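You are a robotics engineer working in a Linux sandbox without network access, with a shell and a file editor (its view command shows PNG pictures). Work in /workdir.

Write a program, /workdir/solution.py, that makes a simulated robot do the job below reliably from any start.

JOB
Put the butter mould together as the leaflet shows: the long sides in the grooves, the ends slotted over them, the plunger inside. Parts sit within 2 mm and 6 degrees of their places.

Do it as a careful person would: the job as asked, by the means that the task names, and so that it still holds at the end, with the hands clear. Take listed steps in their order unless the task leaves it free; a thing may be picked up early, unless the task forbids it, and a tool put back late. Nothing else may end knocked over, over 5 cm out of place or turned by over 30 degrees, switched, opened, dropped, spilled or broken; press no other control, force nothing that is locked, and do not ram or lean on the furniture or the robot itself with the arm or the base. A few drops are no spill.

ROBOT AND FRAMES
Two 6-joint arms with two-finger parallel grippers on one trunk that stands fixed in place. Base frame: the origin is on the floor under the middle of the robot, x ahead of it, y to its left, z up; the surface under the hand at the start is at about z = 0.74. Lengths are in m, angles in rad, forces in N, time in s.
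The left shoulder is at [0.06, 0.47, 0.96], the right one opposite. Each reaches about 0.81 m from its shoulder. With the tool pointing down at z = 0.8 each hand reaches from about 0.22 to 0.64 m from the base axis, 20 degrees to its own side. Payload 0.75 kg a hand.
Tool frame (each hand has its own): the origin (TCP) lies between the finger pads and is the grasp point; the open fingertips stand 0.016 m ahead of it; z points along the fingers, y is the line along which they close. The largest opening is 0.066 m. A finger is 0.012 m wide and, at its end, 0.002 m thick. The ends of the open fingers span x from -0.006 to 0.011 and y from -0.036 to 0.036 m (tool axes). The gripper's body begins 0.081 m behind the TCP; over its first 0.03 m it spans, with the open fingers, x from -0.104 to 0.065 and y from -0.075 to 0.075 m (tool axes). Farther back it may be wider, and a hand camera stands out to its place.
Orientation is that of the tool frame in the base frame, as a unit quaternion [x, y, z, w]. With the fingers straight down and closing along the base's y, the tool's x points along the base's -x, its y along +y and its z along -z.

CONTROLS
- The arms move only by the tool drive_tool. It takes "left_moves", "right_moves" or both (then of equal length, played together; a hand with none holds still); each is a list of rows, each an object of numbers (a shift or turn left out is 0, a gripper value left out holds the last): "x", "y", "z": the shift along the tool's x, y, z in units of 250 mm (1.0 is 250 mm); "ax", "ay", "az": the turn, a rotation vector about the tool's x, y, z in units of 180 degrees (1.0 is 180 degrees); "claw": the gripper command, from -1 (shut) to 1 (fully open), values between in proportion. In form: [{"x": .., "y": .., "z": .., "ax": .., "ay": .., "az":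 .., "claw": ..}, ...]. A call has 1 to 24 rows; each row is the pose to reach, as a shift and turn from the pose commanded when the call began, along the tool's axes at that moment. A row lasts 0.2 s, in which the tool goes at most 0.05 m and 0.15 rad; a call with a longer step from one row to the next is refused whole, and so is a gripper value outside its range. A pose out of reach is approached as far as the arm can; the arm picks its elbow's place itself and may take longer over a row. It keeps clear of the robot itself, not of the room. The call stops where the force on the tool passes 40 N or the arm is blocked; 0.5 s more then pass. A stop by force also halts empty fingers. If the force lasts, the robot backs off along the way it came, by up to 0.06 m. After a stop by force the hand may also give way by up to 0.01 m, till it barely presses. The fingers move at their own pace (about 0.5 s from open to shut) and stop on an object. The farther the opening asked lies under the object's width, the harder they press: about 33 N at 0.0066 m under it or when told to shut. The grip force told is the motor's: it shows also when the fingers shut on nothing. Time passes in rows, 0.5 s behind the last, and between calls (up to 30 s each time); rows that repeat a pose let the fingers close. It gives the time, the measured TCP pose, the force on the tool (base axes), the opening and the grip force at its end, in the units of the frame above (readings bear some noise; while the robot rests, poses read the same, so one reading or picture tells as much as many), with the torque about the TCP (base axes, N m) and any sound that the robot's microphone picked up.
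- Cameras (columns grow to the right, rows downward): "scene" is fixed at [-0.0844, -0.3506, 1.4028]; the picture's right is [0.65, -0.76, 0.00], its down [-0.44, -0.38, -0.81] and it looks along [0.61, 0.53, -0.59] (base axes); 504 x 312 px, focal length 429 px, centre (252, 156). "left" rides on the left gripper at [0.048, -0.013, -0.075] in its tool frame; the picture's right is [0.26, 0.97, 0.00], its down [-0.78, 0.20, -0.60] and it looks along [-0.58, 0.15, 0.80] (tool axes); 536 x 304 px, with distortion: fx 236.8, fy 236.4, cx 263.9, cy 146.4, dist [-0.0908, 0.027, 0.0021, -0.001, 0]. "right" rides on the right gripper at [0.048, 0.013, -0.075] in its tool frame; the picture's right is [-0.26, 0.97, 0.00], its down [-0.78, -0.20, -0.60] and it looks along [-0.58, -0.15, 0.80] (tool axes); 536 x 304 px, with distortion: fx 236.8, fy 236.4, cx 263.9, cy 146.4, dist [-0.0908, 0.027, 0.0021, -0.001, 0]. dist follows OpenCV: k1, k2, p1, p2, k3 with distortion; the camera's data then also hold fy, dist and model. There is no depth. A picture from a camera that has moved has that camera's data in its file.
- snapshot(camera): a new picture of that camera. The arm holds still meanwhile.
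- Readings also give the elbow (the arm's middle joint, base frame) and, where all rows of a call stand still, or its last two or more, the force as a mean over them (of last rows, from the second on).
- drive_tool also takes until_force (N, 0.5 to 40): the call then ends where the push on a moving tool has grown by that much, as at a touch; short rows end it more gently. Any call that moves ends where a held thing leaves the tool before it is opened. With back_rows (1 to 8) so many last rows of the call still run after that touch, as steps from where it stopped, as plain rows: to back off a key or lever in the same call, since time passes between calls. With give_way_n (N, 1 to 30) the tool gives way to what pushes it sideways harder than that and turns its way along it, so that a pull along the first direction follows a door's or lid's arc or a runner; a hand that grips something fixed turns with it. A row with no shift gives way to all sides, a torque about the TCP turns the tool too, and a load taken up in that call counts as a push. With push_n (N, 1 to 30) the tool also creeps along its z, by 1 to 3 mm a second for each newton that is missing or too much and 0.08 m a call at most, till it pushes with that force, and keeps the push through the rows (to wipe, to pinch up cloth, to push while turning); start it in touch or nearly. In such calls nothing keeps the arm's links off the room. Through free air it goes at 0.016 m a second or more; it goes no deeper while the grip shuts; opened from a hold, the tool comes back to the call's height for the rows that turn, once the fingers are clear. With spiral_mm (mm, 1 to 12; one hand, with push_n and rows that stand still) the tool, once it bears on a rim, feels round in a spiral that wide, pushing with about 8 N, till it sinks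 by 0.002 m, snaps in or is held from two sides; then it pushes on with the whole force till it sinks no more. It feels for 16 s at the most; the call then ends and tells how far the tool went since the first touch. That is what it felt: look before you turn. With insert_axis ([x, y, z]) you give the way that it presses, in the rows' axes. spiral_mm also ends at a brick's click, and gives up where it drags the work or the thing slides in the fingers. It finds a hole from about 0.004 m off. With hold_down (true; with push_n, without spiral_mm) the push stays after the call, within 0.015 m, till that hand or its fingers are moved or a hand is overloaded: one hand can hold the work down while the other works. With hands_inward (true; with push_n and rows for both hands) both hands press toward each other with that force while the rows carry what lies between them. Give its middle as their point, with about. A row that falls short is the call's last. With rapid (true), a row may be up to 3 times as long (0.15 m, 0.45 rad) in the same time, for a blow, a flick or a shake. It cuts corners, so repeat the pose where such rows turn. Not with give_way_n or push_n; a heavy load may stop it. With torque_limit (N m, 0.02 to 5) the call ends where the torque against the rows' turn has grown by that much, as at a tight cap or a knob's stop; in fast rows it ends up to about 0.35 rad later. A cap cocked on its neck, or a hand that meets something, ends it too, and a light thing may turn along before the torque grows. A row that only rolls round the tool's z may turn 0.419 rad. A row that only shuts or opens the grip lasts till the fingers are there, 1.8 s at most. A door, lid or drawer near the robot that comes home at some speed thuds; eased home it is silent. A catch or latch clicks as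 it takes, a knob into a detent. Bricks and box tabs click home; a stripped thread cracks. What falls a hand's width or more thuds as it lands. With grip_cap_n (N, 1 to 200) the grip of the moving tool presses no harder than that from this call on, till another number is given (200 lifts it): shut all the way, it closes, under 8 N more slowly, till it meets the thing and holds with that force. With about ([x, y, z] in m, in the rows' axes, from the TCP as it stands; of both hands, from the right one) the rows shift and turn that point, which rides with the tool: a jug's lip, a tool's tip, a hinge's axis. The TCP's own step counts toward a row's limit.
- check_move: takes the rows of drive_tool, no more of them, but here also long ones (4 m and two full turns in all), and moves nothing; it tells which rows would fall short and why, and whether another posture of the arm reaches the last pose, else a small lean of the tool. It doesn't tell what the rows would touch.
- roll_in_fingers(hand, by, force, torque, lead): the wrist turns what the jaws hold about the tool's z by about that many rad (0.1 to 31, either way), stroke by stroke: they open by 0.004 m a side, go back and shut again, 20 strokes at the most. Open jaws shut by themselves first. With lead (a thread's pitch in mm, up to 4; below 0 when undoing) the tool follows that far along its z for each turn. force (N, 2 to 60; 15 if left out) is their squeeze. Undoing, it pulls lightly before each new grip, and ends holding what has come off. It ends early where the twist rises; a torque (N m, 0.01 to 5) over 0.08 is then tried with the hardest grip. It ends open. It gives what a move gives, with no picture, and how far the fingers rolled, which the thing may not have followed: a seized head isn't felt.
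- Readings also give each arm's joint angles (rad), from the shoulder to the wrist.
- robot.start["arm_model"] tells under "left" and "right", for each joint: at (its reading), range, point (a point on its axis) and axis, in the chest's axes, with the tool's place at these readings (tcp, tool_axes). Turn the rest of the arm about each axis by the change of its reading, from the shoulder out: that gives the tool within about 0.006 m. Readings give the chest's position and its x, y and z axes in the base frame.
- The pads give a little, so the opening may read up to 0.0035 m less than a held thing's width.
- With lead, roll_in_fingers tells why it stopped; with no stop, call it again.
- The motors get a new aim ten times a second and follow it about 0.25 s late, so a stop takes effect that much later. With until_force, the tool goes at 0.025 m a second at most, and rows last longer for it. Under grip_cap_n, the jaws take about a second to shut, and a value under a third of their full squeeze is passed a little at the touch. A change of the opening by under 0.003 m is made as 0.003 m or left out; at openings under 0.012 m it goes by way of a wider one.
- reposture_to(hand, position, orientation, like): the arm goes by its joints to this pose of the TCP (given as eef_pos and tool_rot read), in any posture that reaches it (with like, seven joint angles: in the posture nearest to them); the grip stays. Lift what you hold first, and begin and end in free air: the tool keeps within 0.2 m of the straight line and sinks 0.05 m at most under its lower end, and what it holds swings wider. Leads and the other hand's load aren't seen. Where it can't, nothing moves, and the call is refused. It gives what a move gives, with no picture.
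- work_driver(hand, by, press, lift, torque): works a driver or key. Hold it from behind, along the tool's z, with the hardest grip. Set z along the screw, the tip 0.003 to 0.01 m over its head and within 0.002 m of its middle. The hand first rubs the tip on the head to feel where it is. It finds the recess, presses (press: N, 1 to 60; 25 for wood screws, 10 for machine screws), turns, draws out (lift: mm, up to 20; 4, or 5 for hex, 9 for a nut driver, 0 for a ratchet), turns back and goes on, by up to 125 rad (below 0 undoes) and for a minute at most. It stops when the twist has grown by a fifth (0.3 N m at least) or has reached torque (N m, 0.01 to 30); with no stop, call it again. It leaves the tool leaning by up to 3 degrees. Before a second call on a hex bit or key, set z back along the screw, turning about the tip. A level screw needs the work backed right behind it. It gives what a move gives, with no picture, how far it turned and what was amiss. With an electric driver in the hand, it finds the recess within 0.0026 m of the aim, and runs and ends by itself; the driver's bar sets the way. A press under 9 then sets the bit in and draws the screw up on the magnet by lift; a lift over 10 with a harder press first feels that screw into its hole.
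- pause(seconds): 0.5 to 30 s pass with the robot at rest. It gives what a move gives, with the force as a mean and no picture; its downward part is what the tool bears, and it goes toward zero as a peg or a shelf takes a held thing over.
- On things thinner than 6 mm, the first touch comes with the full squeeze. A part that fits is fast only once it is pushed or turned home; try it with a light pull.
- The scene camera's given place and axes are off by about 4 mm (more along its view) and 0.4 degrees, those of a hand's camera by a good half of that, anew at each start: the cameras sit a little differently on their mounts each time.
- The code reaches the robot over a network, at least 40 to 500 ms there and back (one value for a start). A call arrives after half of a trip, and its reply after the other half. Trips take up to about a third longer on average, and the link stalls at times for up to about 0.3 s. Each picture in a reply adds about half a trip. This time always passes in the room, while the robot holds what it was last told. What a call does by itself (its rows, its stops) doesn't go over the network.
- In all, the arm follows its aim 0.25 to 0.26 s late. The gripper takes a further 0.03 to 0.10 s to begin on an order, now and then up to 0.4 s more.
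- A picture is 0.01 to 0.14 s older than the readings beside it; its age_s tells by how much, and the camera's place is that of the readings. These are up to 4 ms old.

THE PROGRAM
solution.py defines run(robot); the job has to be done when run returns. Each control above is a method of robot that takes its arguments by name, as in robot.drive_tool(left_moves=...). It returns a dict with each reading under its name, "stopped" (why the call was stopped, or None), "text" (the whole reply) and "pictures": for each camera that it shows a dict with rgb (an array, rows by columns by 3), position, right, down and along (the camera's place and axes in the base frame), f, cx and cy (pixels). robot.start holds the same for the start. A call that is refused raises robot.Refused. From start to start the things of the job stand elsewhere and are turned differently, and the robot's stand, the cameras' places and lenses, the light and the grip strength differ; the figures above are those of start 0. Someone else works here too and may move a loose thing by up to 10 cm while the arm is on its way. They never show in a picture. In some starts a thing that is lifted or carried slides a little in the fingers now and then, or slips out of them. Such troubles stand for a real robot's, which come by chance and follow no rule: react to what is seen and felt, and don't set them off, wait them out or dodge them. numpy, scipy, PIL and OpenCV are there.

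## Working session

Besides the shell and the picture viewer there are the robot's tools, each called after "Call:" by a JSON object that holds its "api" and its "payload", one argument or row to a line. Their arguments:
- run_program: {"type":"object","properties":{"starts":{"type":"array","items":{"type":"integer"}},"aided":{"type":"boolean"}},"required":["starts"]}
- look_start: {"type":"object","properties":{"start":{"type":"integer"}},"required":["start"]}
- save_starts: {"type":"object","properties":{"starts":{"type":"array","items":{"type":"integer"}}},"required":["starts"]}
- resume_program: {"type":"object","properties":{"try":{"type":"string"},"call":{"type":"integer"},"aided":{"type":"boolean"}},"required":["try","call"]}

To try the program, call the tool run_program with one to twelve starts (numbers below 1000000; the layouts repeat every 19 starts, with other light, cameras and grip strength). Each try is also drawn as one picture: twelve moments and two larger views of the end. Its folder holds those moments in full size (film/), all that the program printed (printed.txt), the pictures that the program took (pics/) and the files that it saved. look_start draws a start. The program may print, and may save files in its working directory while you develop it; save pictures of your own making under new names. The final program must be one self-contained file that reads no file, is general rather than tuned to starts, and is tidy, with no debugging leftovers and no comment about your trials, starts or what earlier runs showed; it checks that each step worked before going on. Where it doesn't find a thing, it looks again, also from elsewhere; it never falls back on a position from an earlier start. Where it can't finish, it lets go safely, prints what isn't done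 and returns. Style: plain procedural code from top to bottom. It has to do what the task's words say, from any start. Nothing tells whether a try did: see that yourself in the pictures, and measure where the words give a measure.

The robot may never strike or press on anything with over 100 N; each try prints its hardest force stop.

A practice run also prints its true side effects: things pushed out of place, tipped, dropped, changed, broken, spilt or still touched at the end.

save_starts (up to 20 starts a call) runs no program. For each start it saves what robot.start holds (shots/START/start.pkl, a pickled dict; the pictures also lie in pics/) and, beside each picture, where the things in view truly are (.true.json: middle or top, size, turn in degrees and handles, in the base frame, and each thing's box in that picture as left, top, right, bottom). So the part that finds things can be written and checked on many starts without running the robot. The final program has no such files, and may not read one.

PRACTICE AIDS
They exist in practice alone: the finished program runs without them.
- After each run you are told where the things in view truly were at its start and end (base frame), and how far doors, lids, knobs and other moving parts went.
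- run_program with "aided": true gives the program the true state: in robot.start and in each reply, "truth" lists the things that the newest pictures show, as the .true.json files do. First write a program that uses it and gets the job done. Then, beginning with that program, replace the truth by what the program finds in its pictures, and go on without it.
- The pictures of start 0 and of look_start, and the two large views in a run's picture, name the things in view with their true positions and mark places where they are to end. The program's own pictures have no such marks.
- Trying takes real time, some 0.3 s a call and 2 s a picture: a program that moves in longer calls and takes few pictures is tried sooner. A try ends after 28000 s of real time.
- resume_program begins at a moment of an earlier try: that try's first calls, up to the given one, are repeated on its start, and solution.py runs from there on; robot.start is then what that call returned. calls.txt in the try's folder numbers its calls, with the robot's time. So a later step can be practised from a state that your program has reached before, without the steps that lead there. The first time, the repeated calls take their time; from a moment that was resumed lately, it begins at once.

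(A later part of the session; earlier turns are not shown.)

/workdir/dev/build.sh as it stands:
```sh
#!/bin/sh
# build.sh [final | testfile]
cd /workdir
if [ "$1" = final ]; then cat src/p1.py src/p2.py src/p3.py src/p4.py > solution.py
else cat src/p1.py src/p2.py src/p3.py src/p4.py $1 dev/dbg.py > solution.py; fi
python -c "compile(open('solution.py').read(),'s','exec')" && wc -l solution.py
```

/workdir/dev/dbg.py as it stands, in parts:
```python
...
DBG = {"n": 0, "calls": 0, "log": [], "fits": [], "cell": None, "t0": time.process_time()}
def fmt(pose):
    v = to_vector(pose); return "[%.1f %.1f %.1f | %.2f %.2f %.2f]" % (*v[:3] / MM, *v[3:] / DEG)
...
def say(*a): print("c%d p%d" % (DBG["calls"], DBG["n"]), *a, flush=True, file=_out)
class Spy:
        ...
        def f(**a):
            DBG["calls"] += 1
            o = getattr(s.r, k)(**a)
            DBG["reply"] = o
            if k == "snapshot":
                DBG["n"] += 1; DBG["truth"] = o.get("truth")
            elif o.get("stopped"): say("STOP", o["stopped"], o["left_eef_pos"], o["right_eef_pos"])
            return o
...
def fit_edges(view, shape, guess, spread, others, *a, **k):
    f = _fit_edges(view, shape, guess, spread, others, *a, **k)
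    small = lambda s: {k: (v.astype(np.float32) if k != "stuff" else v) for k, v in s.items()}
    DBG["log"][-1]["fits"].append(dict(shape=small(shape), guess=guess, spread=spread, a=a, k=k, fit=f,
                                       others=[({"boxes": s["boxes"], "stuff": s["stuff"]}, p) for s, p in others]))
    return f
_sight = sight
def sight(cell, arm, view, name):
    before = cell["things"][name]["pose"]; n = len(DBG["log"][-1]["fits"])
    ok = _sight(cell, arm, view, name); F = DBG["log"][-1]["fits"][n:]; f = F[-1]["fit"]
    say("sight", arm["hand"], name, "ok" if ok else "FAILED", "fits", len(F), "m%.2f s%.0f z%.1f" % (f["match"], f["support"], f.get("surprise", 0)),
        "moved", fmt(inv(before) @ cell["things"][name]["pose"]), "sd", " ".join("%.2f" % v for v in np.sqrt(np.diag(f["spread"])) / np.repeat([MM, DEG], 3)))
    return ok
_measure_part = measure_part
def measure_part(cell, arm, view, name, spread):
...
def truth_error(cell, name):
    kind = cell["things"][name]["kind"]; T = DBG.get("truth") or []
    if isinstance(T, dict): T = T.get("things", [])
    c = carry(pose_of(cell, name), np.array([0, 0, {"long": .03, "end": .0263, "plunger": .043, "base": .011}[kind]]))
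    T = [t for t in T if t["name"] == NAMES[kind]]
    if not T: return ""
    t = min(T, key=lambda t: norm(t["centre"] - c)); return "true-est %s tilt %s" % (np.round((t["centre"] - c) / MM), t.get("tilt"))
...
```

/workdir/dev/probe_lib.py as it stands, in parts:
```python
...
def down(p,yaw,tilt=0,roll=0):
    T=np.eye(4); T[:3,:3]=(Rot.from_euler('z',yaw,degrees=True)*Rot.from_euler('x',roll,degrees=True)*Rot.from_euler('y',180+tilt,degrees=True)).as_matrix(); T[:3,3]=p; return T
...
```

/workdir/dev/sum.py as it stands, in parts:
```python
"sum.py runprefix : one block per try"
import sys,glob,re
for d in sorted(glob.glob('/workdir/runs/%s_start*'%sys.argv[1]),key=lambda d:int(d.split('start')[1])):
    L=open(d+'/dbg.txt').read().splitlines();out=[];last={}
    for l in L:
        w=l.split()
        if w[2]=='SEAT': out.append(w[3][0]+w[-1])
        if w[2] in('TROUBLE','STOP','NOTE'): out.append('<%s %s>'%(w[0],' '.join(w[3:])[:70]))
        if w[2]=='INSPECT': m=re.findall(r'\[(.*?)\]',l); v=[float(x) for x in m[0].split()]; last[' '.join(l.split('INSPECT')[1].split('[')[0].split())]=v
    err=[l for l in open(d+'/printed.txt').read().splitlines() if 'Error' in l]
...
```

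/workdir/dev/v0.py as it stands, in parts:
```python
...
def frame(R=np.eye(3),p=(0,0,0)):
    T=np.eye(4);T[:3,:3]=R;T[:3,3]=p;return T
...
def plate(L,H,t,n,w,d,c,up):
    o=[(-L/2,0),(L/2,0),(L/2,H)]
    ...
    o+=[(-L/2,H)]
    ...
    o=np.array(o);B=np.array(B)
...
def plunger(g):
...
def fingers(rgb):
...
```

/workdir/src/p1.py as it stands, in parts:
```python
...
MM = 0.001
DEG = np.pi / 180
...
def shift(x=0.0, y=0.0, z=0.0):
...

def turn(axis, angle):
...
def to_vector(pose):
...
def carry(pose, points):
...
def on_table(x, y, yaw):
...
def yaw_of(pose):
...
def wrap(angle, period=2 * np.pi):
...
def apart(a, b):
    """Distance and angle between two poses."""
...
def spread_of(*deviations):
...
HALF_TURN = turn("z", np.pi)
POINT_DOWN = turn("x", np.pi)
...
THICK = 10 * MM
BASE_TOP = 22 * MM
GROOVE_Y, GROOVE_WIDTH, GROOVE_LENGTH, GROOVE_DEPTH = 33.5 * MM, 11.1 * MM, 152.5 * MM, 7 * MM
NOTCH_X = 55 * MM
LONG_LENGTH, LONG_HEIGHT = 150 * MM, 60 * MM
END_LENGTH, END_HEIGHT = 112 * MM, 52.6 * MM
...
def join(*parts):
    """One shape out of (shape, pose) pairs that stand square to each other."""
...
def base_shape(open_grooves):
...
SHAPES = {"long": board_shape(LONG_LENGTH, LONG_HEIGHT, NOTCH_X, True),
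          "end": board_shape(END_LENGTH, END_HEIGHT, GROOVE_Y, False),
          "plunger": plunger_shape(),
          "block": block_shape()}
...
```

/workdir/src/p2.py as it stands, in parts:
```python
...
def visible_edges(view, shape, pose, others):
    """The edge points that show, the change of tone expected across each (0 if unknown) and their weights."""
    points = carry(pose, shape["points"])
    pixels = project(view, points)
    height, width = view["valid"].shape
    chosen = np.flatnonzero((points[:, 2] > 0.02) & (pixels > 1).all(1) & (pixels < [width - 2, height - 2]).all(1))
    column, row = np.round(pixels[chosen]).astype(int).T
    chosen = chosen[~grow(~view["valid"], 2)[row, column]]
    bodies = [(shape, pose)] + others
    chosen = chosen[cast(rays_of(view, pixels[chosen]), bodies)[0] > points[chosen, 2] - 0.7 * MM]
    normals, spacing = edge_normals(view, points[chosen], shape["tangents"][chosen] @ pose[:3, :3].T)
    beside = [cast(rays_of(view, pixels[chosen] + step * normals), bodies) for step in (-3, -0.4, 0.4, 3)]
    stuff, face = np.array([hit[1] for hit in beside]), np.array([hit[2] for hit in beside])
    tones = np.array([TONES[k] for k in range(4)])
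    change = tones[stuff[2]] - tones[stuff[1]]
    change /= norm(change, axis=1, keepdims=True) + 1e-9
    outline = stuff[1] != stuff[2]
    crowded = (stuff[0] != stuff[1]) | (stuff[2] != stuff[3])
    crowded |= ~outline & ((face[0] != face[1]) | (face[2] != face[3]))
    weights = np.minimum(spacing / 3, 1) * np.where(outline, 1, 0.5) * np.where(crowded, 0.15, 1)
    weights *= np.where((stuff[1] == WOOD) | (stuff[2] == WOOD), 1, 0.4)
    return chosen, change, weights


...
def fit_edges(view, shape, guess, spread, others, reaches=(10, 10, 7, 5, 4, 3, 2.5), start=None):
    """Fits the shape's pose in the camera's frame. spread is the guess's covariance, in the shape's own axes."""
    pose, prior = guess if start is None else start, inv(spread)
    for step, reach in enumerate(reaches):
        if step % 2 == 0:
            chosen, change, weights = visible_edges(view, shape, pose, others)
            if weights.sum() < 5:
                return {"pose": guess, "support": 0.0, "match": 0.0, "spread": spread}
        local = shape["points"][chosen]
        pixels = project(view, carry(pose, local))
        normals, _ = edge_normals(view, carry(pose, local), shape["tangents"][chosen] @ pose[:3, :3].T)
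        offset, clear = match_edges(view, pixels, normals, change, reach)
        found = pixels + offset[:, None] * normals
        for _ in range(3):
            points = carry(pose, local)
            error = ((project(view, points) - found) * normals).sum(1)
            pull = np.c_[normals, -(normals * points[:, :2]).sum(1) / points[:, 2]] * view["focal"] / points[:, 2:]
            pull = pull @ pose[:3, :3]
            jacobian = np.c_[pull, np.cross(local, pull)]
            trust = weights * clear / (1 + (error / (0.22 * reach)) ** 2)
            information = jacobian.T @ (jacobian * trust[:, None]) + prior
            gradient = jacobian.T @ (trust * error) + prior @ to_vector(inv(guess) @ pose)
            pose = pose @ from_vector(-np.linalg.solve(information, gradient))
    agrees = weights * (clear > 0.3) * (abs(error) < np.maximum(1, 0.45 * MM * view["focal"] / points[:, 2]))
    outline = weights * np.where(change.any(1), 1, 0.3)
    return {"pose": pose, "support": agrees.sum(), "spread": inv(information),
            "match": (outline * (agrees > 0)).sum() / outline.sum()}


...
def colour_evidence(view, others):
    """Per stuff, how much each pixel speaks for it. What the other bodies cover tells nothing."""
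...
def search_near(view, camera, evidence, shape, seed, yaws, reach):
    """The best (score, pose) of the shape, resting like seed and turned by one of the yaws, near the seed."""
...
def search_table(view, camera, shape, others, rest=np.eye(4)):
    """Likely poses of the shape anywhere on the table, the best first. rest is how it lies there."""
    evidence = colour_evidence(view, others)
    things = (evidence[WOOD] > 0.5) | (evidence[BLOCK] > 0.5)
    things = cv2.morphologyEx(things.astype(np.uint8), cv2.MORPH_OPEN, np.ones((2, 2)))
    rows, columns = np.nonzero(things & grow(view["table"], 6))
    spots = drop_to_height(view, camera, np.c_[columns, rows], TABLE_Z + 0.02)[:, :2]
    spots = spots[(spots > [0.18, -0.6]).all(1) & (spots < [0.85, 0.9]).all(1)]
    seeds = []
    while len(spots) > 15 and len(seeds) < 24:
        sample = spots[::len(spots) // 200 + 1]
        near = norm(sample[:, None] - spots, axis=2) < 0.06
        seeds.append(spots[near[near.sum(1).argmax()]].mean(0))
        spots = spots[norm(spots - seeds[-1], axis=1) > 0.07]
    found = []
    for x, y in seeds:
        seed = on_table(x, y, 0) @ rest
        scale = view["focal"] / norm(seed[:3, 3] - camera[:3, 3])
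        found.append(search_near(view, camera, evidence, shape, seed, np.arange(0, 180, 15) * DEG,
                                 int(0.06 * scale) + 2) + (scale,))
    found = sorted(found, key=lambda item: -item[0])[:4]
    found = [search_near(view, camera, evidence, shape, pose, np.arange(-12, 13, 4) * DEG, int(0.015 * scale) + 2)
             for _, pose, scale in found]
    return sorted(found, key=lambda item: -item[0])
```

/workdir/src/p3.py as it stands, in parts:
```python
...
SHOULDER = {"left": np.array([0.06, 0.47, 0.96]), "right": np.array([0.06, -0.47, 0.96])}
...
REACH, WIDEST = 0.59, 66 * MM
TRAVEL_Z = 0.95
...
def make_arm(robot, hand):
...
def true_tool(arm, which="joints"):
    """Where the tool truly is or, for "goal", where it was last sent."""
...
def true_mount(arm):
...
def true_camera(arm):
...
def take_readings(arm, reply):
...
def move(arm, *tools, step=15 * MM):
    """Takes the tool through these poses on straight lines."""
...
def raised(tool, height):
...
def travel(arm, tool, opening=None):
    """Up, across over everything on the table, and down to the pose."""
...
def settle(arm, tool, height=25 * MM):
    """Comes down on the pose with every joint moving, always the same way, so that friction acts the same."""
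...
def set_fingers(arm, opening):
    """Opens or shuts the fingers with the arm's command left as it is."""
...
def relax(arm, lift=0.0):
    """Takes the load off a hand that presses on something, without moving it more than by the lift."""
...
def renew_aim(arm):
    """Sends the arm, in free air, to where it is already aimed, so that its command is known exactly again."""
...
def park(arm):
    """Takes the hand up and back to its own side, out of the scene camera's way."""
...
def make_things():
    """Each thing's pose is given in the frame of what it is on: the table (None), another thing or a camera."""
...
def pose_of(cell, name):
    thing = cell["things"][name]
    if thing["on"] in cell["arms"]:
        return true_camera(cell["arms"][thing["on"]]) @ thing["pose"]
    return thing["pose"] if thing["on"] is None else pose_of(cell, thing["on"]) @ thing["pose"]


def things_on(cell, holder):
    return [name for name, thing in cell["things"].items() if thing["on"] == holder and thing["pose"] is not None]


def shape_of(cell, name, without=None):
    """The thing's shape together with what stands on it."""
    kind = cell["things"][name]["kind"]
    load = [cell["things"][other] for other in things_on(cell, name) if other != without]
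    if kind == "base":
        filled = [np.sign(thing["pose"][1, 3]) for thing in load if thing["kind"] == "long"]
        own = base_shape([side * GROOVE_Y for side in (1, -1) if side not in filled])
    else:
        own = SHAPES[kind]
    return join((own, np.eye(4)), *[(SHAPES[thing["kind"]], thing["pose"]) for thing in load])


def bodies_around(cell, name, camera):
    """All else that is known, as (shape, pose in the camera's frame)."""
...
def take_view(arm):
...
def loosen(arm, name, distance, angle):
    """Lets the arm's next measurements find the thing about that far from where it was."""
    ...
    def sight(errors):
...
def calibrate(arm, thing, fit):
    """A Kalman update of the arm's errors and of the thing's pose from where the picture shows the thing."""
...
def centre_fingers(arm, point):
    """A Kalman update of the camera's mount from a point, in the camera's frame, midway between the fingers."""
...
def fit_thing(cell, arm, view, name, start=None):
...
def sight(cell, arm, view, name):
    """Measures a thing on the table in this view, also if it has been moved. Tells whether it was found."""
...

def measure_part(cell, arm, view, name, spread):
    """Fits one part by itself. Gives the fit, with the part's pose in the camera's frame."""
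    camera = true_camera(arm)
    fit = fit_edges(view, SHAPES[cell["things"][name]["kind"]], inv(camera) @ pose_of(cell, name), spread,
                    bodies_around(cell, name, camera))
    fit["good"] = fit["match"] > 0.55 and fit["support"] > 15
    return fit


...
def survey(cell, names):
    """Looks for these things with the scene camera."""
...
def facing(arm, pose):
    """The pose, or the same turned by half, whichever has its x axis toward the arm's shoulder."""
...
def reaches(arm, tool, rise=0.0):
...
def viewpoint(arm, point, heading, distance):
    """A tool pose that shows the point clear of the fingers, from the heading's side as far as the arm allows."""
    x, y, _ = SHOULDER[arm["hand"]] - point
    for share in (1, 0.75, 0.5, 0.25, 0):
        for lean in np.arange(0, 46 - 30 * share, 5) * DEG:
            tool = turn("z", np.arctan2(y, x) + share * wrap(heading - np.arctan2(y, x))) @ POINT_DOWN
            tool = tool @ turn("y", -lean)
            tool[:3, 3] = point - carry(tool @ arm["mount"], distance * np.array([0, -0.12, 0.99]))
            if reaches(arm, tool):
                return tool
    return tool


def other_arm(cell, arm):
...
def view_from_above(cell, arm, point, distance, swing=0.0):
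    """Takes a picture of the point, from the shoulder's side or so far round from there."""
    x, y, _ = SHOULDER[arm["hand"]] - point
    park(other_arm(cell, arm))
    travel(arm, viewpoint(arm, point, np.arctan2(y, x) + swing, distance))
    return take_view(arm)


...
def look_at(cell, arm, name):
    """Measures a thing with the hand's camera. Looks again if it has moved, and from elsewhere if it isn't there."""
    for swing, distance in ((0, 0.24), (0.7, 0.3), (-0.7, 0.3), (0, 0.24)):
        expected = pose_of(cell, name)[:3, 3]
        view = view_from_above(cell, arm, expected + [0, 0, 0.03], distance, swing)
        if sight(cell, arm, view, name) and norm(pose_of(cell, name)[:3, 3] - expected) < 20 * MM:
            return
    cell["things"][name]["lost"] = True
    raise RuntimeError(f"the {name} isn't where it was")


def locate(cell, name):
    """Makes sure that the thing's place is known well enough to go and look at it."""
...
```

View /workdir/dev/z1.png

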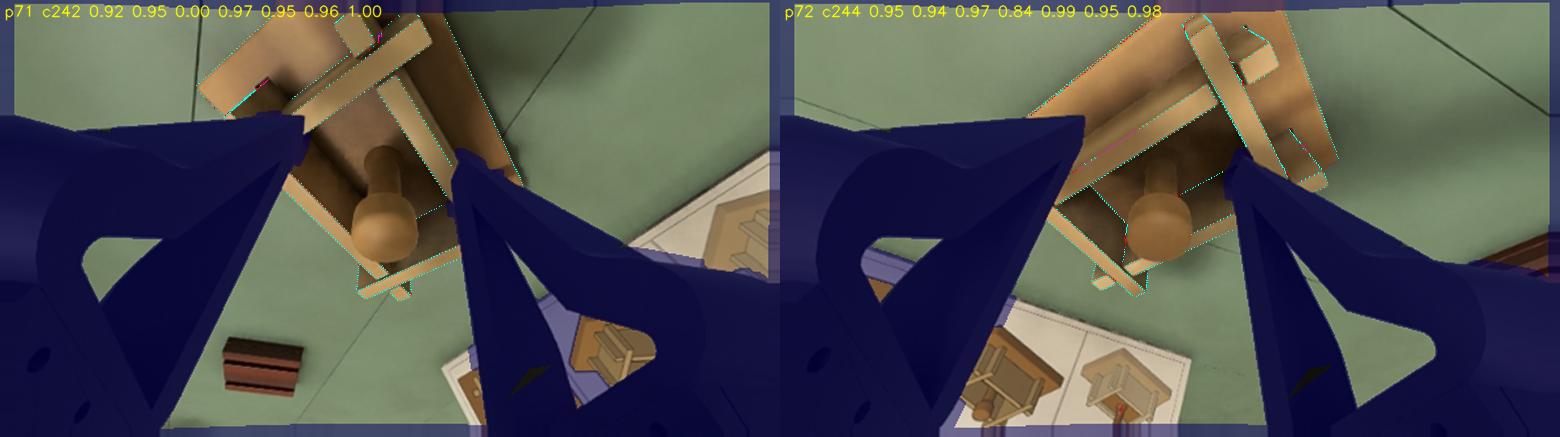

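```bash
cd /workdir; cp -r src dev/src_019; python - <<'EOF'
import re
def sub(path, old, new):
    s = open(path).read(); assert s.count(old) == 1, (path, old, s.count(old)); open(path, 'w').write(s.replace(old, new))
sub('src/p2.py', '''    crowded |= ~outline & ((face[0] != face[1]) | (face[2] != face[3]))
    weights = np.minimum(spacing / 3, 1) * np.where(outline, 1, 0.5) * np.where(crowded, 0.15, 1)
''', '''    creased = (face[0] != face[1]) | (face[2] != face[3])
    weights = np.minimum(spacing / 3, 1) * np.where(outline, 1, 0.5)
    weights *= np.select([crowded | (creased & ~outline), creased], [0.15, 0.35], 1)
''')
sub('src/p2.py', 'if weights.sum() < 5:', 'if weights.sum() < 3:')
sub('src/p2.py', 'np.arange(0, 180, 15) * DEG', 'np.arange(0, 360, 15) * DEG')

sub('src/p3.py', '''    thing = cell["things"][name]
    if arm["anchor"] != name:
        loosen(arm, name, 8 * MM, 2 * DEG)
    fit = fit_thing(cell, arm, view, name)
    if fit["merit"] < 0.87:
        camera, shape = true_camera(arm), shape_of(cell, name)
        others = bodies_around(cell, name, camera)
        before, spread = thing["pose"], arm["spread"].copy()
        near = search_near(view, camera, colour_evidence(view, others), shape, before, np.arange(-12, 13, 4) * DEG, 50)
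        fit = max(fit, fit_thing(cell, arm, view, name, inv(camera) @ near[1]), key=lambda fit: fit["merit"])
        if fit["merit"] < 0.75:
            loosen(arm, name, 0.2, 1.0)
            for _, pose in [near] + search_table(view, camera, shape, others)[:2]:
                thing["pose"] = pose if abs(wrap(yaw_of(pose) - yaw_of(before))) < np.pi / 2 else pose @ HALF_TURN
                fit = fit_thing(cell, arm, view, name)
                if fit["merit"] > 0.8:
                    break
            else:
                thing["pose"], arm["spread"] = before, spread
                return False
    calibrate(arm, thing, fit)
    return True
''', '''    thing, camera, shape = cell["things"][name], true_camera(arm), shape_of(cell, name)
    if arm["anchor"] != name:
        loosen(arm, name, 8 * MM, 2 * DEG)
    before, spread, others = thing["pose"], arm["spread"].copy(), bodies_around(cell, name, camera)
    fit = fit_thing(cell, arm, view, name)
    if fit["merit"] < 0.87:
        near = search_near(view, camera, colour_evidence(view, others), shape, before, np.arange(-12, 13, 4) * DEG, 50)
        fit = max(fit, fit_thing(cell, arm, view, name, inv(camera) @ near[1]), key=lambda fit: fit["merit"])
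    if fit["merit"] < 0.8:
        loosen(arm, name, 0.2, 1.0)
        for _, pose in [near] + search_table(view, camera, shape, others)[:2]:
            thing["pose"] = pose if abs(wrap(yaw_of(pose) - yaw_of(before))) < np.pi / 2 else pose @ HALF_TURN
            elsewhere = fit_thing(cell, arm, view, name)
            if elsewhere["merit"] > max(0.75, fit["merit"] + 0.1):
                fit = elsewhere
                break
        else:
            thing["pose"], arm["spread"] = before, spread
    if fit["merit"] > 0.55:
        calibrate(arm, thing, fit)
    return fit["merit"] > 0.55
''')
sub('src/p3.py', '''def measure_part(cell, arm, view, name, spread):
    """Fits one part by itself. Gives the fit, with the part's pose in the camera's frame."""
    camera = true_camera(arm)
    fit = fit_edges(view, SHAPES[cell["things"][name]["kind"]], inv(camera) @ pose_of(cell, name), spread,
                    bodies_around(cell, name, camera))
    fit["good"] = fit["match"] > 0.55 and fit["support"] > 15
    return fit
''', '''def measure_part(cell, arm, view, name, spread, slides, pivot=np.eye(4)):
    """Fits one part by itself, in the camera's frame: where it should be or, if that is clearly better, after one
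    of the slides. The spread and the slides are given in the pivot's frame."""
    camera, shape = true_camera(arm), SHAPES[cell["things"][name]["kind"]]
    expected, others = inv(camera) @ pose_of(cell, name), bodies_around(cell, name, camera)
    axes = np.kron(np.eye(2), pivot[:3, :3])
    axes[:3, 3:] = np.cross(pivot[:3, 3], pivot[:3, :3].T).T
    loose = spread + spread_of(1.5 * MM, 0, 4 * MM, 2 * DEG, 3 * DEG, 0.5 * DEG)
    fits = [dict(fit_edges(view, shape, expected, axes @ spread @ axes.T, others, (6, 5, 4, 3, 2.5)), slid=False)]
    fits += [dict(fit_edges(view, shape, expected @ pivot @ slide @ inv(pivot), axes @ loose @ axes.T, others),
                  slid=True) for slide in slides]
    return max(fits, key=lambda fit: fit["match"] + fit["support"] / 400
               - fit["slid"] * (0.04 + 1 / (fit["support"] + 1)))
''')
sub('src/p3.py', 'np.array([0, -0.12, 0.99])', 'np.array([0, -0.26, 0.965])')
sub('src/p3.py', '''    park(other_arm(cell, arm))
    travel(arm, viewpoint(arm, point, np.arctan2(y, x) + swing, distance))
''', '''    if things_on(cell, arm["hand"]):
        distance = max(distance, 0.31)
    park(other_arm(cell, arm))
    travel(arm, viewpoint(arm, point, np.arctan2(y, x) + swing, distance))
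''')
sub('src/p3.py', '''        if sight(cell, arm, view, name) and norm(pose_of(cell, name)[:3, 3] - expected) < 20 * MM:
            return
''', '''        if sight(cell, arm, view, name) and norm(pose_of(cell, name)[:3, 3] - expected) < 20 * MM:
            return view
''')
sub('src/p3.py', '''    """Measures a thing with the hand's camera. Looks again if it has moved, and from elsewhere if it isn't there."""''',
 '''    """Measures a thing with the hand's camera and gives the view. Looks again, also from elsewhere, if need be."""''')
EOF
cat > src/p4.py <<'EOF'


# ---------------------------------------------------------------- handling the parts

GRIPS = {"long": shift(20 * MM, 0, LONG_HEIGHT - 18 * MM), "end": shift(z=END_HEIGHT - 18 * MM),
         "plunger": shift(z=71 * MM)}
WIDTHS = {"long": THICK, "end": THICK, "plunger": 28 * MM}
# Where the base or a draining block is held to draw it: middle, width and gripping height of the strip between a
# groove and the outer side, or of the long side that stands in that groove.
HANDLES = {"base": (53.3 * MM, 28.5 * MM, 33 * MM), "block": (41.8 * MM, 16.5 * MM, 29 * MM),
           "long": (GROOVE_Y, THICK, 57 * MM)}
ACROSS = turn("z", np.pi / 2)


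def put_on(cell, name, holder, pose):
    """Notes that the part is at this pose now, on that holder."""
    if holder in cell["arms"]:
        pose = inv(true_camera(cell["arms"][holder])) @ pose
    elif holder:
        pose = inv(pose_of(cell, holder)) @ pose
    cell["things"][name].update(on=holder, pose=pose)


def grip_on(cell, arm, name):
    """The tool's pose in the frame of the part that it holds."""
    return inv(true_mount(arm) @ cell["things"][name]["pose"])


def clearance(cell, name, pose):
    """How far the thing would be from all else on the table at this pose."""
    own = carry(pose, shape_of(cell, name)["points"][::5])[:, :2]
    rest = np.vstack([carry(pose_of(cell, other), shape_of(cell, other)["points"][::5])[:, :2]
                      for other in things_on(cell, None) if other != name])
    return norm(own[:, None] - rest, axis=2).min()


def plan_grip(arm, pose, grip, most=36 * DEG, rise=30 * MM):
    """The tool's pose in the part's frame, leaning along the part as little as the arm's reach allows; or None."""
    for lean in np.arange(0, most + DEG, 3 * DEG):
        tool = inv(pose) @ facing(arm, pose) @ grip @ POINT_DOWN @ turn("y", -lean)
        if reaches(arm, pose @ tool, rise):
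            return tool
    return None


def plan_part_grip(arm, kind, pose, most=36 * DEG):
    """The plunger's round knob can be taken from any side, but best with the fingers in line with its plate."""
    if kind != "plunger":
        return plan_grip(arm, pose, GRIPS[kind], most)
    x, y, _ = SHOULDER[arm["hand"]] - pose[:3, 3]
    for swivel, limit in ((ACROSS, min(most, 9 * DEG)), (turn("z", np.arctan2(y, x) - yaw_of(pose)), most)):
        grip = plan_grip(arm, pose @ swivel, GRIPS[kind], limit)
        if grip is not None:
            return swivel @ grip
    return None


def close_in(cell, arm, name, grip, opening, sideways=1.5 * MM):
    """Brings the open hand down to the grip on a thing on the table, measuring the thing again on the way."""
    planned = pose_of(cell, name)
    travel(arm, shift(z=65 * MM) @ planned @ grip, opening)
    for attempt in range(12):
        if not sight(cell, arm, take_view(arm), name) or apart(pose_of(cell, name), planned)[0] > 12 * MM:
            raise RuntimeError(f"the {name} has moved")
        target = pose_of(cell, name) @ grip
        off = to_vector(inv(target) @ true_tool(arm)) / (1 + 0.1 * attempt)
        if norm(off[:3]) < 2 * MM and abs(off[1]) < sideways and norm(off[3:]) < 1.2 * DEG:
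            return
        settle(arm, target, 60 * MM)
    raise RuntimeError(f"the hand didn't get to its place at the {name}")


def let_go(arm, opening):
    relax(arm)
    set_fingers(arm, opening)
    move(arm, true_tool(arm, "goal") @ shift(z=-55 * MM), step=10 * MM)


def holds(cell, arm, name):
    return abs(arm["opening"] - WIDTHS[cell["things"][name]["kind"]]) < 4 * MM


def check_hold(cell, arm, view, name, fresh=False):
    """Measures the part in the fingers if the grip is fresh or the part has slid. Tells whether it was seen."""
    if not holds(cell, arm, name):
        raise RuntimeError(f"the {name} isn't in the fingers")
    spread = (spread_of(MM, MM, MM, 0.7 * DEG, DEG, 0.7 * DEG) if fresh else
              spread_of(0.3 * MM, 0.5 * MM, 0.3 * MM, 0.5 * DEG, 0.2 * DEG, 0.5 * DEG))
    fit = measure_part(cell, arm, view, name, spread, [shift(z=z * MM) for z in range(-4, 21, 4)],
                       grip_on(cell, arm, name))
    seen = fit["match"] > 0.55 and fit["support"] > 15
    if seen and (fresh or fit["slid"]):
        cell["things"][name]["pose"] = fit["pose"]
    return seen


def pick_up(cell, arm, name, grip):
    """Takes the part with the tool at this pose in its frame, lifts it, and measures how it sits in the fingers."""
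    thing = cell["things"][name]
    holder, width = thing["on"] or name, WIDTHS[thing["kind"]]
    close_in(cell, arm, holder, (thing["pose"] if thing["on"] else np.eye(4)) @ grip, width + 26 * MM)
    in_tool = inv(true_tool(arm)) @ pose_of(cell, name)
    in_tool = shift(y=-carry(in_tool, grip[:3, 3])[1]) @ in_tool
    set_fingers(arm, 0)
    if not holds(cell, arm, name):
        raise RuntimeError(f"the fingers missed the {name}")
    put_on(cell, name, arm["hand"], true_tool(arm) @ in_tool)
    move(arm, shift(z=40 * MM) @ true_tool(arm, "goal"), step=8 * MM)
    if check_hold(cell, arm, take_view(arm), name, fresh=True) and thing["kind"] != "plunger":
        centre_fingers(arm, carry(thing["pose"], grip_on(cell, arm, name)[:3, 3] * [1, 0, 1]))


def drag(cell, arm, name, fits, farthest, widest_turn):
    """Takes hold of the base or a draining block and draws it, as little as will do, to where fits(pose)."""
    pose, kind = pose_of(cell, name), cell["things"][name]["kind"]
    side = np.sign(pose[:2, 1] @ (SHOULDER[arm["hand"]] - pose[:3, 3])[:2])
    if kind == "base" and any(side * cell["things"][part]["pose"][1, 3] > 0.02 for part in things_on(cell, name)):
        kind = "long"
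    middle, width, height = HANDLES[kind]
    handle = shift(y=middle * side)
    grips = (plan_grip(arm, pose @ handle, shift(along, 0, height), most)
             for along, most in ((0, 0), (20 * MM, 0), (30 * MM, 36 * DEG)))
    grip = next((handle @ grip for grip in grips if grip is not None), None)
    x, y, _ = SHOULDER[arm["hand"]] - pose[:3, 3]
    room = min(clearance(cell, name, pose) - 2 * MM, 25 * MM)
    moves = [(far, way, twist) for far in np.arange(0, farthest + MM, 10 * MM) for way in np.arange(-60, 61, 20) * DEG
             for twist in np.arange(-widest_turn, widest_turn + DEG, 5 * DEG)]
    for far, way, twist in sorted(moves, key=lambda move: move[0] + 0.002 * abs(move[1]) + 0.1 * abs(move[2])):
        step = far * np.array([np.cos(np.arctan2(y, x) + way), np.sin(np.arctan2(y, x) + way)])
        path = [shift(*step * share) @ pose @ turn("z", twist * share) for share in (0.25, 0.5, 0.75, 1)]
        if grip is not None and fits(path[-1]) and min(clearance(cell, name, spot) for spot in path) > room:
            break
    else:
        raise RuntimeError(f"the {name} can't be brought within reach")
    opening = width + (26 * MM if kind == "long" else 7 * MM)
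    close_in(cell, arm, name, grip, opening)
    set_fingers(arm, 0)
    if abs(arm["opening"] - width) > 4 * MM:
        raise RuntimeError(f"the fingers missed the {name}")
    held = inv(true_tool(arm)) @ pose_of(cell, name)
    move(arm, path[-1] @ inv(pose) @ true_tool(arm, "goal"), step=8 * MM)
    pose = true_tool(arm) @ held
    cell["things"][name]["pose"] = on_table(*pose[:2, 3], yaw_of(pose))
    loosen(arm, name, 5 * MM, 2 * DEG)
    let_go(arm, opening)


def free_spot(cell, arm, name):
    """The roomiest spot where the arm can stand its part and the left hand can take it straight down."""
    grip, again = grip_on(cell, arm, name), GRIPS[cell["things"][name]["kind"]] @ POINT_DOWN
    spots = []
    for x in np.arange(0.30, 0.47, 0.02):
        for y in np.arange(-0.1, 0.7, 0.025):
            heading = np.arctan2(SHOULDER[arm["hand"]][1] - y, SHOULDER[arm["hand"]][0] - x)
            for swing in (0, 0.6, -0.6):
                spot = on_table(x, y, heading + swing - yaw_of(grip))
                if reaches(arm, spot @ grip, 0.06) and reaches(cell["arms"]["left"], spot @ again, 0.1):
                    effort = 0.01 * abs(swing) + 0.02 * norm((spot - true_tool(arm))[:2, 3])
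                    spots.append((min(clearance(cell, name, spot), 0.08) - effort, spot))
    if not spots:
        raise RuntimeError(f"there is no spot to stand the {name} on")
    return max(spots, key=lambda item: item[0])[1]


def stand_aside(cell, arm, name):
    """Stands the held part on the table and lets go of it."""
    spot = free_spot(cell, arm, name)
    park(other_arm(cell, arm))
    travel(arm, shift(z=40 * MM) @ spot @ grip_on(cell, arm, name))
    check_hold(cell, arm, take_view(arm), name)
    settle(arm, shift(z=5 * MM) @ spot @ grip_on(cell, arm, name))
    move(arm, shift(z=-10 * MM) @ true_tool(arm, "goal"), step=2 * MM)
    pose = pose_of(cell, name)
    put_on(cell, name, None, on_table(*pose[:2, 3], yaw_of(pose)))
    let_go(arm, WIDTHS[cell["things"][name]["kind"]] + 30 * MM)


def take(cell, name):
    """Picks the part up with a hand that reaches it; if none does, draws its draining block nearer."""
    thing, arm = cell["things"][name], cell["arms"]["left"]
    kind, holder = thing["kind"], thing["on"] or name
    locate(cell, holder)
    pose = pose_of(cell, name)
    if plan_part_grip(arm, kind, shift(y=-10 * MM) @ pose, 18 * DEG) is None and pose[1, 3] < 0.05:
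        arm = cell["arms"]["right"]
    view = look_at(cell, arm, holder)
    on_block = cell["things"][holder]["kind"] == "block"
    if on_block:
        fit = measure_part(cell, arm, view, name, spread_of(MM, MM, 0.5 * MM, DEG, 0.3 * DEG, 0.5 * DEG),
                           [shift(x * MM) for x in range(-18, 19, 6)])
        if fit["slid"] and fit["match"] > 0.75:
            thing["pose"] = thing["pose"] @ shift((inv(pose_of(cell, name)) @ true_camera(arm) @ fit["pose"])[0, 3])
    grip = plan_part_grip(arm, kind, pose_of(cell, name))
    if grip is not None:
        pick_up(cell, arm, name, grip)
    elif on_block:
        drag(cell, arm, holder, lambda spot: plan_part_grip(arm, kind, spot @ thing["pose"], 30 * DEG) is not None,
             40 * MM, 20 * DEG)


def sits_well(cell, name):
    """Whether the left hand holds the part deep enough, with the fingers nearly straight down on it."""
    thing = cell["things"][name]
    if thing["on"] != "left":
        return False
    grip = grip_on(cell, cell["arms"]["left"], name)
    return grip[2, 2] < -np.cos(25 * DEG) and grip[2, 3] < GRIPS[thing["kind"]][2, 3] + 15 * MM


def fetch(cell, name):
    """Gets the part into the left hand, by way of the table if the first grip won't do."""
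    for _ in range(8):
        arm = cell["arms"].get(cell["things"][name]["on"])
        if sits_well(cell, name):
            return
        if arm is None:
            take(cell, name)
        else:
            stand_aside(cell, arm, name)
    raise RuntimeError(f"the {name} is out of reach")
EOF
cat > src/p5.py <<'EOF'


# ---------------------------------------------------------------- putting the mould together

PLACES = {"long": [shift(0, side * GROOVE_Y, BASE_TOP - GROOVE_DEPTH) for side in (1, -1)],
          "end": [shift(side * NOTCH_X, 0, BASE_TOP) @ ACROSS for side in (1, -1)],
          "plunger": [shift(z=BASE_TOP)]}
# How far above its place a part meets what it goes into, and below which height it is caught in there.
MOUTHS = {"long": GROOVE_DEPTH, "end": 53 * MM, "plunger": 53 * MM}
CAUGHT = {"long": 3.5 * MM, "end": 22 * MM, "plunger": 40 * MM}
# How far a part may be out of line before it is lowered: along it, across it, and turned.
ALLOWED = {"long": np.array([0.6 * MM, 0.35 * MM, 0.25 * DEG]), "end": np.array([0.6 * MM, 0.5 * MM, 0.4 * DEG]),
           "plunger": np.array([0.4 * MM, 0.6 * MM, 0.4 * DEG])}
# Small changes of aim, for one attempt after the other.
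NUDGES = 0.5 * MM * np.array([(0, 0), (0, 0), (1, 1), (-1, -1), (1, -1), (-1, 1), (0, 2), (0, -2)])


def base_in_reach(arm, pose, spare=0.0):
    """Whether the arm reaches all the places straight down, with the base at this pose."""
    away = pose[:3, 3] - SHOULDER[arm["hand"]]
    pose = shift(*spare * away[:2] / norm(away[:2])) @ pose
    return all(reaches(arm, facing(arm, pose @ place) @ GRIPS[kind] @ POINT_DOWN, MOUTHS[kind] + 45 * MM)
               for kind in PLACES for place in PLACES[kind])


def bring_base(cell):
    """Finds the base, and draws it nearer if the left hand can't work all over it."""
    left = cell["arms"]["left"]
    locate(cell, "base")
    for _ in range(4):
        look_at(cell, left, "base")
        if base_in_reach(left, pose_of(cell, "base"), 4 * MM):
            return
        for name in things_on(cell, "left"):
            stand_aside(cell, left, name)
        drag(cell, left, "base", lambda pose: base_in_reach(left, pose, 20 * MM), 0.25, 0)
    raise RuntimeError("the base is out of reach")


def misplacement(place, pose):
    """The shift and turn of a part from its place; both ways round are alike."""
    pose = inv(place) @ pose
    return to_vector(pose if pose[0, 0] > 0 else pose @ HALF_TURN)


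def fitted(cell, kind):
    return [name for name in things_on(cell, "base") if cell["things"][name]["kind"] == kind]


def place_of(cell, name):
    thing = cell["things"][name]
    return min(PLACES[thing["kind"]], key=lambda place: norm(place[:2, 3] - thing["pose"][:2, 3]))


def held_off_place(cell, name, place):
    return misplacement(pose_of(cell, "base") @ place, pose_of(cell, name))


def measure_work(cell, name):
    """Measures the base and the part in the left hand in one picture."""
    arm, expected = cell["arms"]["left"], pose_of(cell, "base")
    view = take_view(arm)
    check_hold(cell, arm, view, name)
    if not sight(cell, arm, view, "base") or apart(pose_of(cell, "base"), expected)[0] > 15 * MM:
        raise RuntimeError("the base has moved")


def mouth_of(cell, name, place):
    """The place, moved to suit the parts already on the base, and turned the way the left hand gets at it."""
    def middle(kind):
        return np.mean([cell["things"][part]["pose"][:2, 3] for part in fitted(cell, kind)], axis=0)

    kind, base = cell["things"][name]["kind"], pose_of(cell, "base")
    if kind != "long":
        place = shift(middle("long" if kind == "end" else "end")[0], middle("long")[1]) @ place
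    tool = base @ place @ grip_on(cell, cell["arms"]["left"], name)
    return place if tool[:2, 0] @ (SHOULDER["left"] - tool[:3, 3])[:2] > 0 else place @ HALF_TURN


def tool_over(cell, name, mouth, height):
    """Where the left tool has to be for its part to stand so high over the mouth."""
    rise = shift(z=MOUTHS[cell["things"][name]["kind"]] + height)
    return pose_of(cell, "base") @ mouth @ rise @ grip_on(cell, cell["arms"]["left"], name)


def line_up(cell, name, mouth):
    """Brings the held part to rest just over its mouth, again and again till it is well in line."""
    kind = cell["things"][name]["kind"]

    def in_line(slack):
        off = held_off_place(cell, name, mouth)
        return (abs(off[[0, 1, 5]]) < slack * ALLOWED[kind]).all() and norm(off[3:5]) < slack * DEG

    for count in range(12):
        settle(cell["arms"]["left"], tool_over(cell, name, mouth, 2.5 * MM))
        if count == 0 or in_line(1.4 + 0.17 * count):
            measure_work(cell, name)
            say("HOVER", count, held_off_place(cell, name, mouth) / np.repeat([MM, DEG], 3))
            if in_line(1 + 0.12 * count):
                return


def lower_in(cell, name, mouth):
    """Lowers the held part in short steps till it is held up. Gives how high over its place it is then."""
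    arm = cell["arms"]["left"]
    height = aim = held_off_place(cell, name, mouth)[2]
    while height - aim < 3.5 * MM and aim > -3 * MM:
        move(arm, shift(z=-4 * MM) @ true_tool(arm, "goal"), step=2.1 * MM)
        height, aim = held_off_place(cell, name, mouth)[2], aim - 4 * MM
        say("DOWN %.1f" % (aim / MM), held_off_place(cell, name, mouth) / np.repeat([MM, DEG], 3))
    loosen(arm, "base", 2 * MM, 0.5 * DEG)
    if height > CAUGHT[cell["things"][name]["kind"]]:
        relax(arm)
        measure_work(cell, name)
        height = held_off_place(cell, name, mouth)[2]
    return height


def fit_in(cell, name, place):
    """Puts the part that the left hand holds into its place."""
    arm, kind, mouth = cell["arms"]["left"], cell["things"][name]["kind"], mouth_of(cell, name, place)
    park(cell["arms"]["right"])
    for back, height, go in ((60 * MM, 70 * MM, travel), (50 * MM, 20 * MM, settle)):
        tool = tool_over(cell, name, mouth, height)
        go(arm, shift(*back * tool[:2, 0]) @ tool)
        measure_work(cell, name)
    for nudge in NUDGES:
        if not sits_well(cell, name) or not reaches(arm, tool_over(cell, name, mouth, 25 * MM)):
            stand_aside(cell, arm, name)
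            raise RuntimeError(f"the {name} can't be put in with this grip")
        line_up(cell, name, mouth @ shift(*nudge))
        height = lower_in(cell, name, mouth)
        say("SEAT", name, "%.1f" % (height / MM))
        if height < CAUGHT[kind]:
            put_on(cell, name, "base", pose_of(cell, "base") @ place @ shift(*held_off_place(cell, name, place)[:2]))
            let_go(arm, WIDTHS[kind] + 20 * MM)
            return
        move(arm, shift(z=MOUTHS[kind] + 20 * MM - height) @ true_tool(arm, "goal"), step=5 * MM)
        measure_work(cell, name)
    raise RuntimeError(f"the {name} didn't go in")


def inspect(cell):
    """Measures the parts against the base from two sides, and notes where on it they are."""
    arm, names = cell["arms"]["left"], things_on(cell, "base")
    found = {name: [] for name in names}
    for swing in (-45 * DEG, 45 * DEG, 0):
        if swing == 0 and all(found.values()):
            break
        view = view_from_above(cell, arm, pose_of(cell, "base")[:3, 3] + [0, 0, 0.04], 0.21, swing)
        if not sight(cell, arm, view, "base"):
            raise RuntimeError("the base has moved")
        base = inv(true_camera(arm)) @ pose_of(cell, "base")
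        parts = [(SHAPES[cell["things"][name]["kind"]], base @ cell["things"][name]["pose"]) for name in names]
        base = fit_edges(view, base_shape([]), base, spread_of(MM, MM, 0.1 * MM, 0.05 * DEG, 0.05 * DEG, DEG), parts,
                         (4, 4, 3, 2.5))["pose"]
        for name in names:
            height = misplacement(place_of(cell, name), cell["things"][name]["pose"])[2]
            rises = np.arange(0, CAUGHT[cell["things"][name]["kind"]] + 4 * MM, 6 * MM) - height
            fit = measure_part(cell, arm, view, name, spread_of(1.5 * MM, 1.5 * MM, 0.3 * MM, 0.3 * DEG, 0.2 * DEG, DEG),
                               [shift(z=rise) for rise in rises])
            off = misplacement(base @ place_of(cell, name), fit["pose"])
            say("VIEW", name, "%.2f" % fit["match"], off / np.repeat([MM, DEG], 3))
            if fit["match"] > 0.55:
                found[name].append((off, inv(fit["spread"])))
    for name, fits in found.items():
        if not fits:
            raise SystemError(f"the {name} isn't in its place")
        off = np.linalg.solve(sum(weight for _, weight in fits), sum(weight @ off for off, weight in fits))
        seated = off[2] < 2 * MM
        cell["things"][name]["pose"] = place_of(cell, name) @ shift(*off[:2], 0 if seated else off[2])
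        say("INSPECT", name, off / np.repeat([MM, DEG], 3), fmt(cell["things"][name]["pose"]))


def off_place(cell, name):
    return misplacement(place_of(cell, name), cell["things"][name]["pose"])[:3]


def true_up(cell, name):
    """Pinches an end right at its place and presses it down. This also centres the long sides and the plunger."""
    arm, place, height = cell["arms"]["left"], place_of(cell, name), off_place(cell, name)[2]
    grip = plan_grip(arm, pose_of(cell, "base") @ place, shift(z=END_HEIGHT + height + 4 * MM))
    if grip is None:
        raise RuntimeError(f"the {name} is out of reach")
    say("NOTE true up", name, off_place(cell, name) / MM)
    close_in(cell, arm, "base", place @ grip, THICK + 14 * MM, 0.3 * MM)
    set_fingers(arm, 0)
    if height:
        move(arm, shift(z=-height - 4 * MM) @ true_tool(arm, "goal"), step=1.5 * MM)
    cell["things"][name]["pose"] = place
    let_go(arm, THICK + 14 * MM)


def empty_places(cell):
    """The places still to be filled, in the leaflet's order."""
    return [(kind, place) for kind in PLACES for place in PLACES[kind]
            if not any(place_of(cell, name) is place for name in fitted(cell, kind))]


def next_part(cell, kind):
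    """Of the loose parts of this kind, one that is off its draining block already, else the nearer one."""
    names = [name for name, thing in cell["things"].items() if thing["kind"] == kind and thing["on"] != "base"]
    for name in names:
        if cell["things"][name]["on"] != kind + " rack":
            return name
    locate(cell, kind + " rack")
    return min(names, key=lambda name: min(norm(pose_of(cell, name)[:3, 3] - point) for point in SHOULDER.values()))


def assemble(cell):
    """Takes one step after the other, each followed by an inspection, till all the parts sit well."""
    bring_base(cell)
    for _ in range(14):
        parts = things_on(cell, "base")
        if parts and not things_on(cell, "left"):
            inspect(cell)
        high = [name for name in parts if off_place(cell, name)[2] > MM]
        if high and high[0] in fitted(cell, "end"):
            true_up(cell, high[0])
        elif high:
            say("NOTE high", high[0])
            take(cell, high[0])
        elif empty_places(cell):
            kind, place = empty_places(cell)[0]
            name = next_part(cell, kind)
            fetch(cell, name)
            fit_in(cell, name, place)
        elif max(norm(off_place(cell, name)) for name in parts) > (1.2 + 0.15 * cell["pinches"]) * MM:
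            cell["pinches"] += 1
            true_up(cell, max(fitted(cell, "end"), key=lambda name: abs(cell["things"][name]["pose"][0, 3])))
        else:
            return
    raise RuntimeError("the parts don't sit well yet")


def recover(cell):
    """Notes what the hands have lost, frees the empty ones, and lifts both clear."""
    reply = cell["robot"].pause(seconds=1)
    for arm in cell["arms"].values():
        take_readings(arm, reply)
        for name in things_on(cell, arm["hand"]):
            if not holds(cell, arm, name):
                cell["things"][name].update(on=None, pose=None)
                raise SystemError("dropped " + name)
        if not things_on(cell, arm["hand"]):
            set_fingers(arm, min(arm["opening"] + 8 * MM, WIDEST))
        relax(arm)
        move(arm, raised(true_tool(arm), TRAVEL_Z))
        renew_aim(arm)


def run(robot):
    cell = {"robot": robot, "things": make_things(), "arms": {hand: make_arm(robot, hand) for hand in SHOULDER},
            "pinches": 0}
    survey(cell, ["base", "long rack", "end rack", "plunger"])
    for _ in range(6):
        try:
            assemble(cell)
            break
        except (RuntimeError, robot.Refused) as trouble:
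            print(trouble); say("TROUBLE", trouble)
            recover(cell)
    park(cell["arms"]["left"])
EOF
sed -i 's#src/p4.py#src/p4.py src/p5.py#g' dev/build.sh
python - <<'EOF'
s=open('/workdir/dev/dbg.py').read()
a=s.index('def measure_part(cell, arm, view, name, spread):');b=s.index('NAMES =')
s=s[:a]+'''def measure_part(cell, arm, view, name, *a):
    g = inv(true_camera(arm)) @ pose_of(cell, name); n = len(DBG["log"][-1]["fits"]); f = _measure_part(cell, arm, view, name, *a)
    F = DBG["log"][-1]["fits"]; stay = F[n]["fit"]; F[n:] = [x for x in F[n:] if x["fit"]["pose"] is f["pose"]][:1]
    say("part", name, "SLID(%.2f/%.0f)" % (stay["match"], stay["support"]) if f["slid"] else "ok", "m%.2f s%.0f" % (f["match"], f["support"]), "moved", fmt(inv(g) @ f["pose"]), truth_error(cell, name))
    return f
'''+s[b:]
s=s.replace('''    ok = _sight(cell, arm, view, name); F = DBG["log"][-1]["fits"][n:]; f = F[-1]["fit"]''','''    ok = _sight(cell, arm, view, name); F = DBG["log"][-1]["fits"][n:]; f = max((x["fit"] for x in F), key=lambda f: f.get("merit", 0))
    DBG["log"][-1]["fits"][n:] = [x for x in F if x["fit"] is f]''')
s=s.replace(''', "sd", " ".join("%.2f" % v for v in np.sqrt(np.diag(f["spread"])) / np.repeat([MM, DEG], 3)))
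    return ok''',''')
    return ok''')
open('/workdir/dev/dbg.py','w').write(s)
s=open('/workdir/dev/sum.py').read()
s=s.replace("        if w[2]=='INSPECT'","        if 'SLID' in l: out.append('s%s'%w[1])\n        if w[2]=='INSPECT'")
open('/workdir/dev/sum.py','w').write(s)
EOF
dev/build.sh
```

```text
1460 solution.py
```

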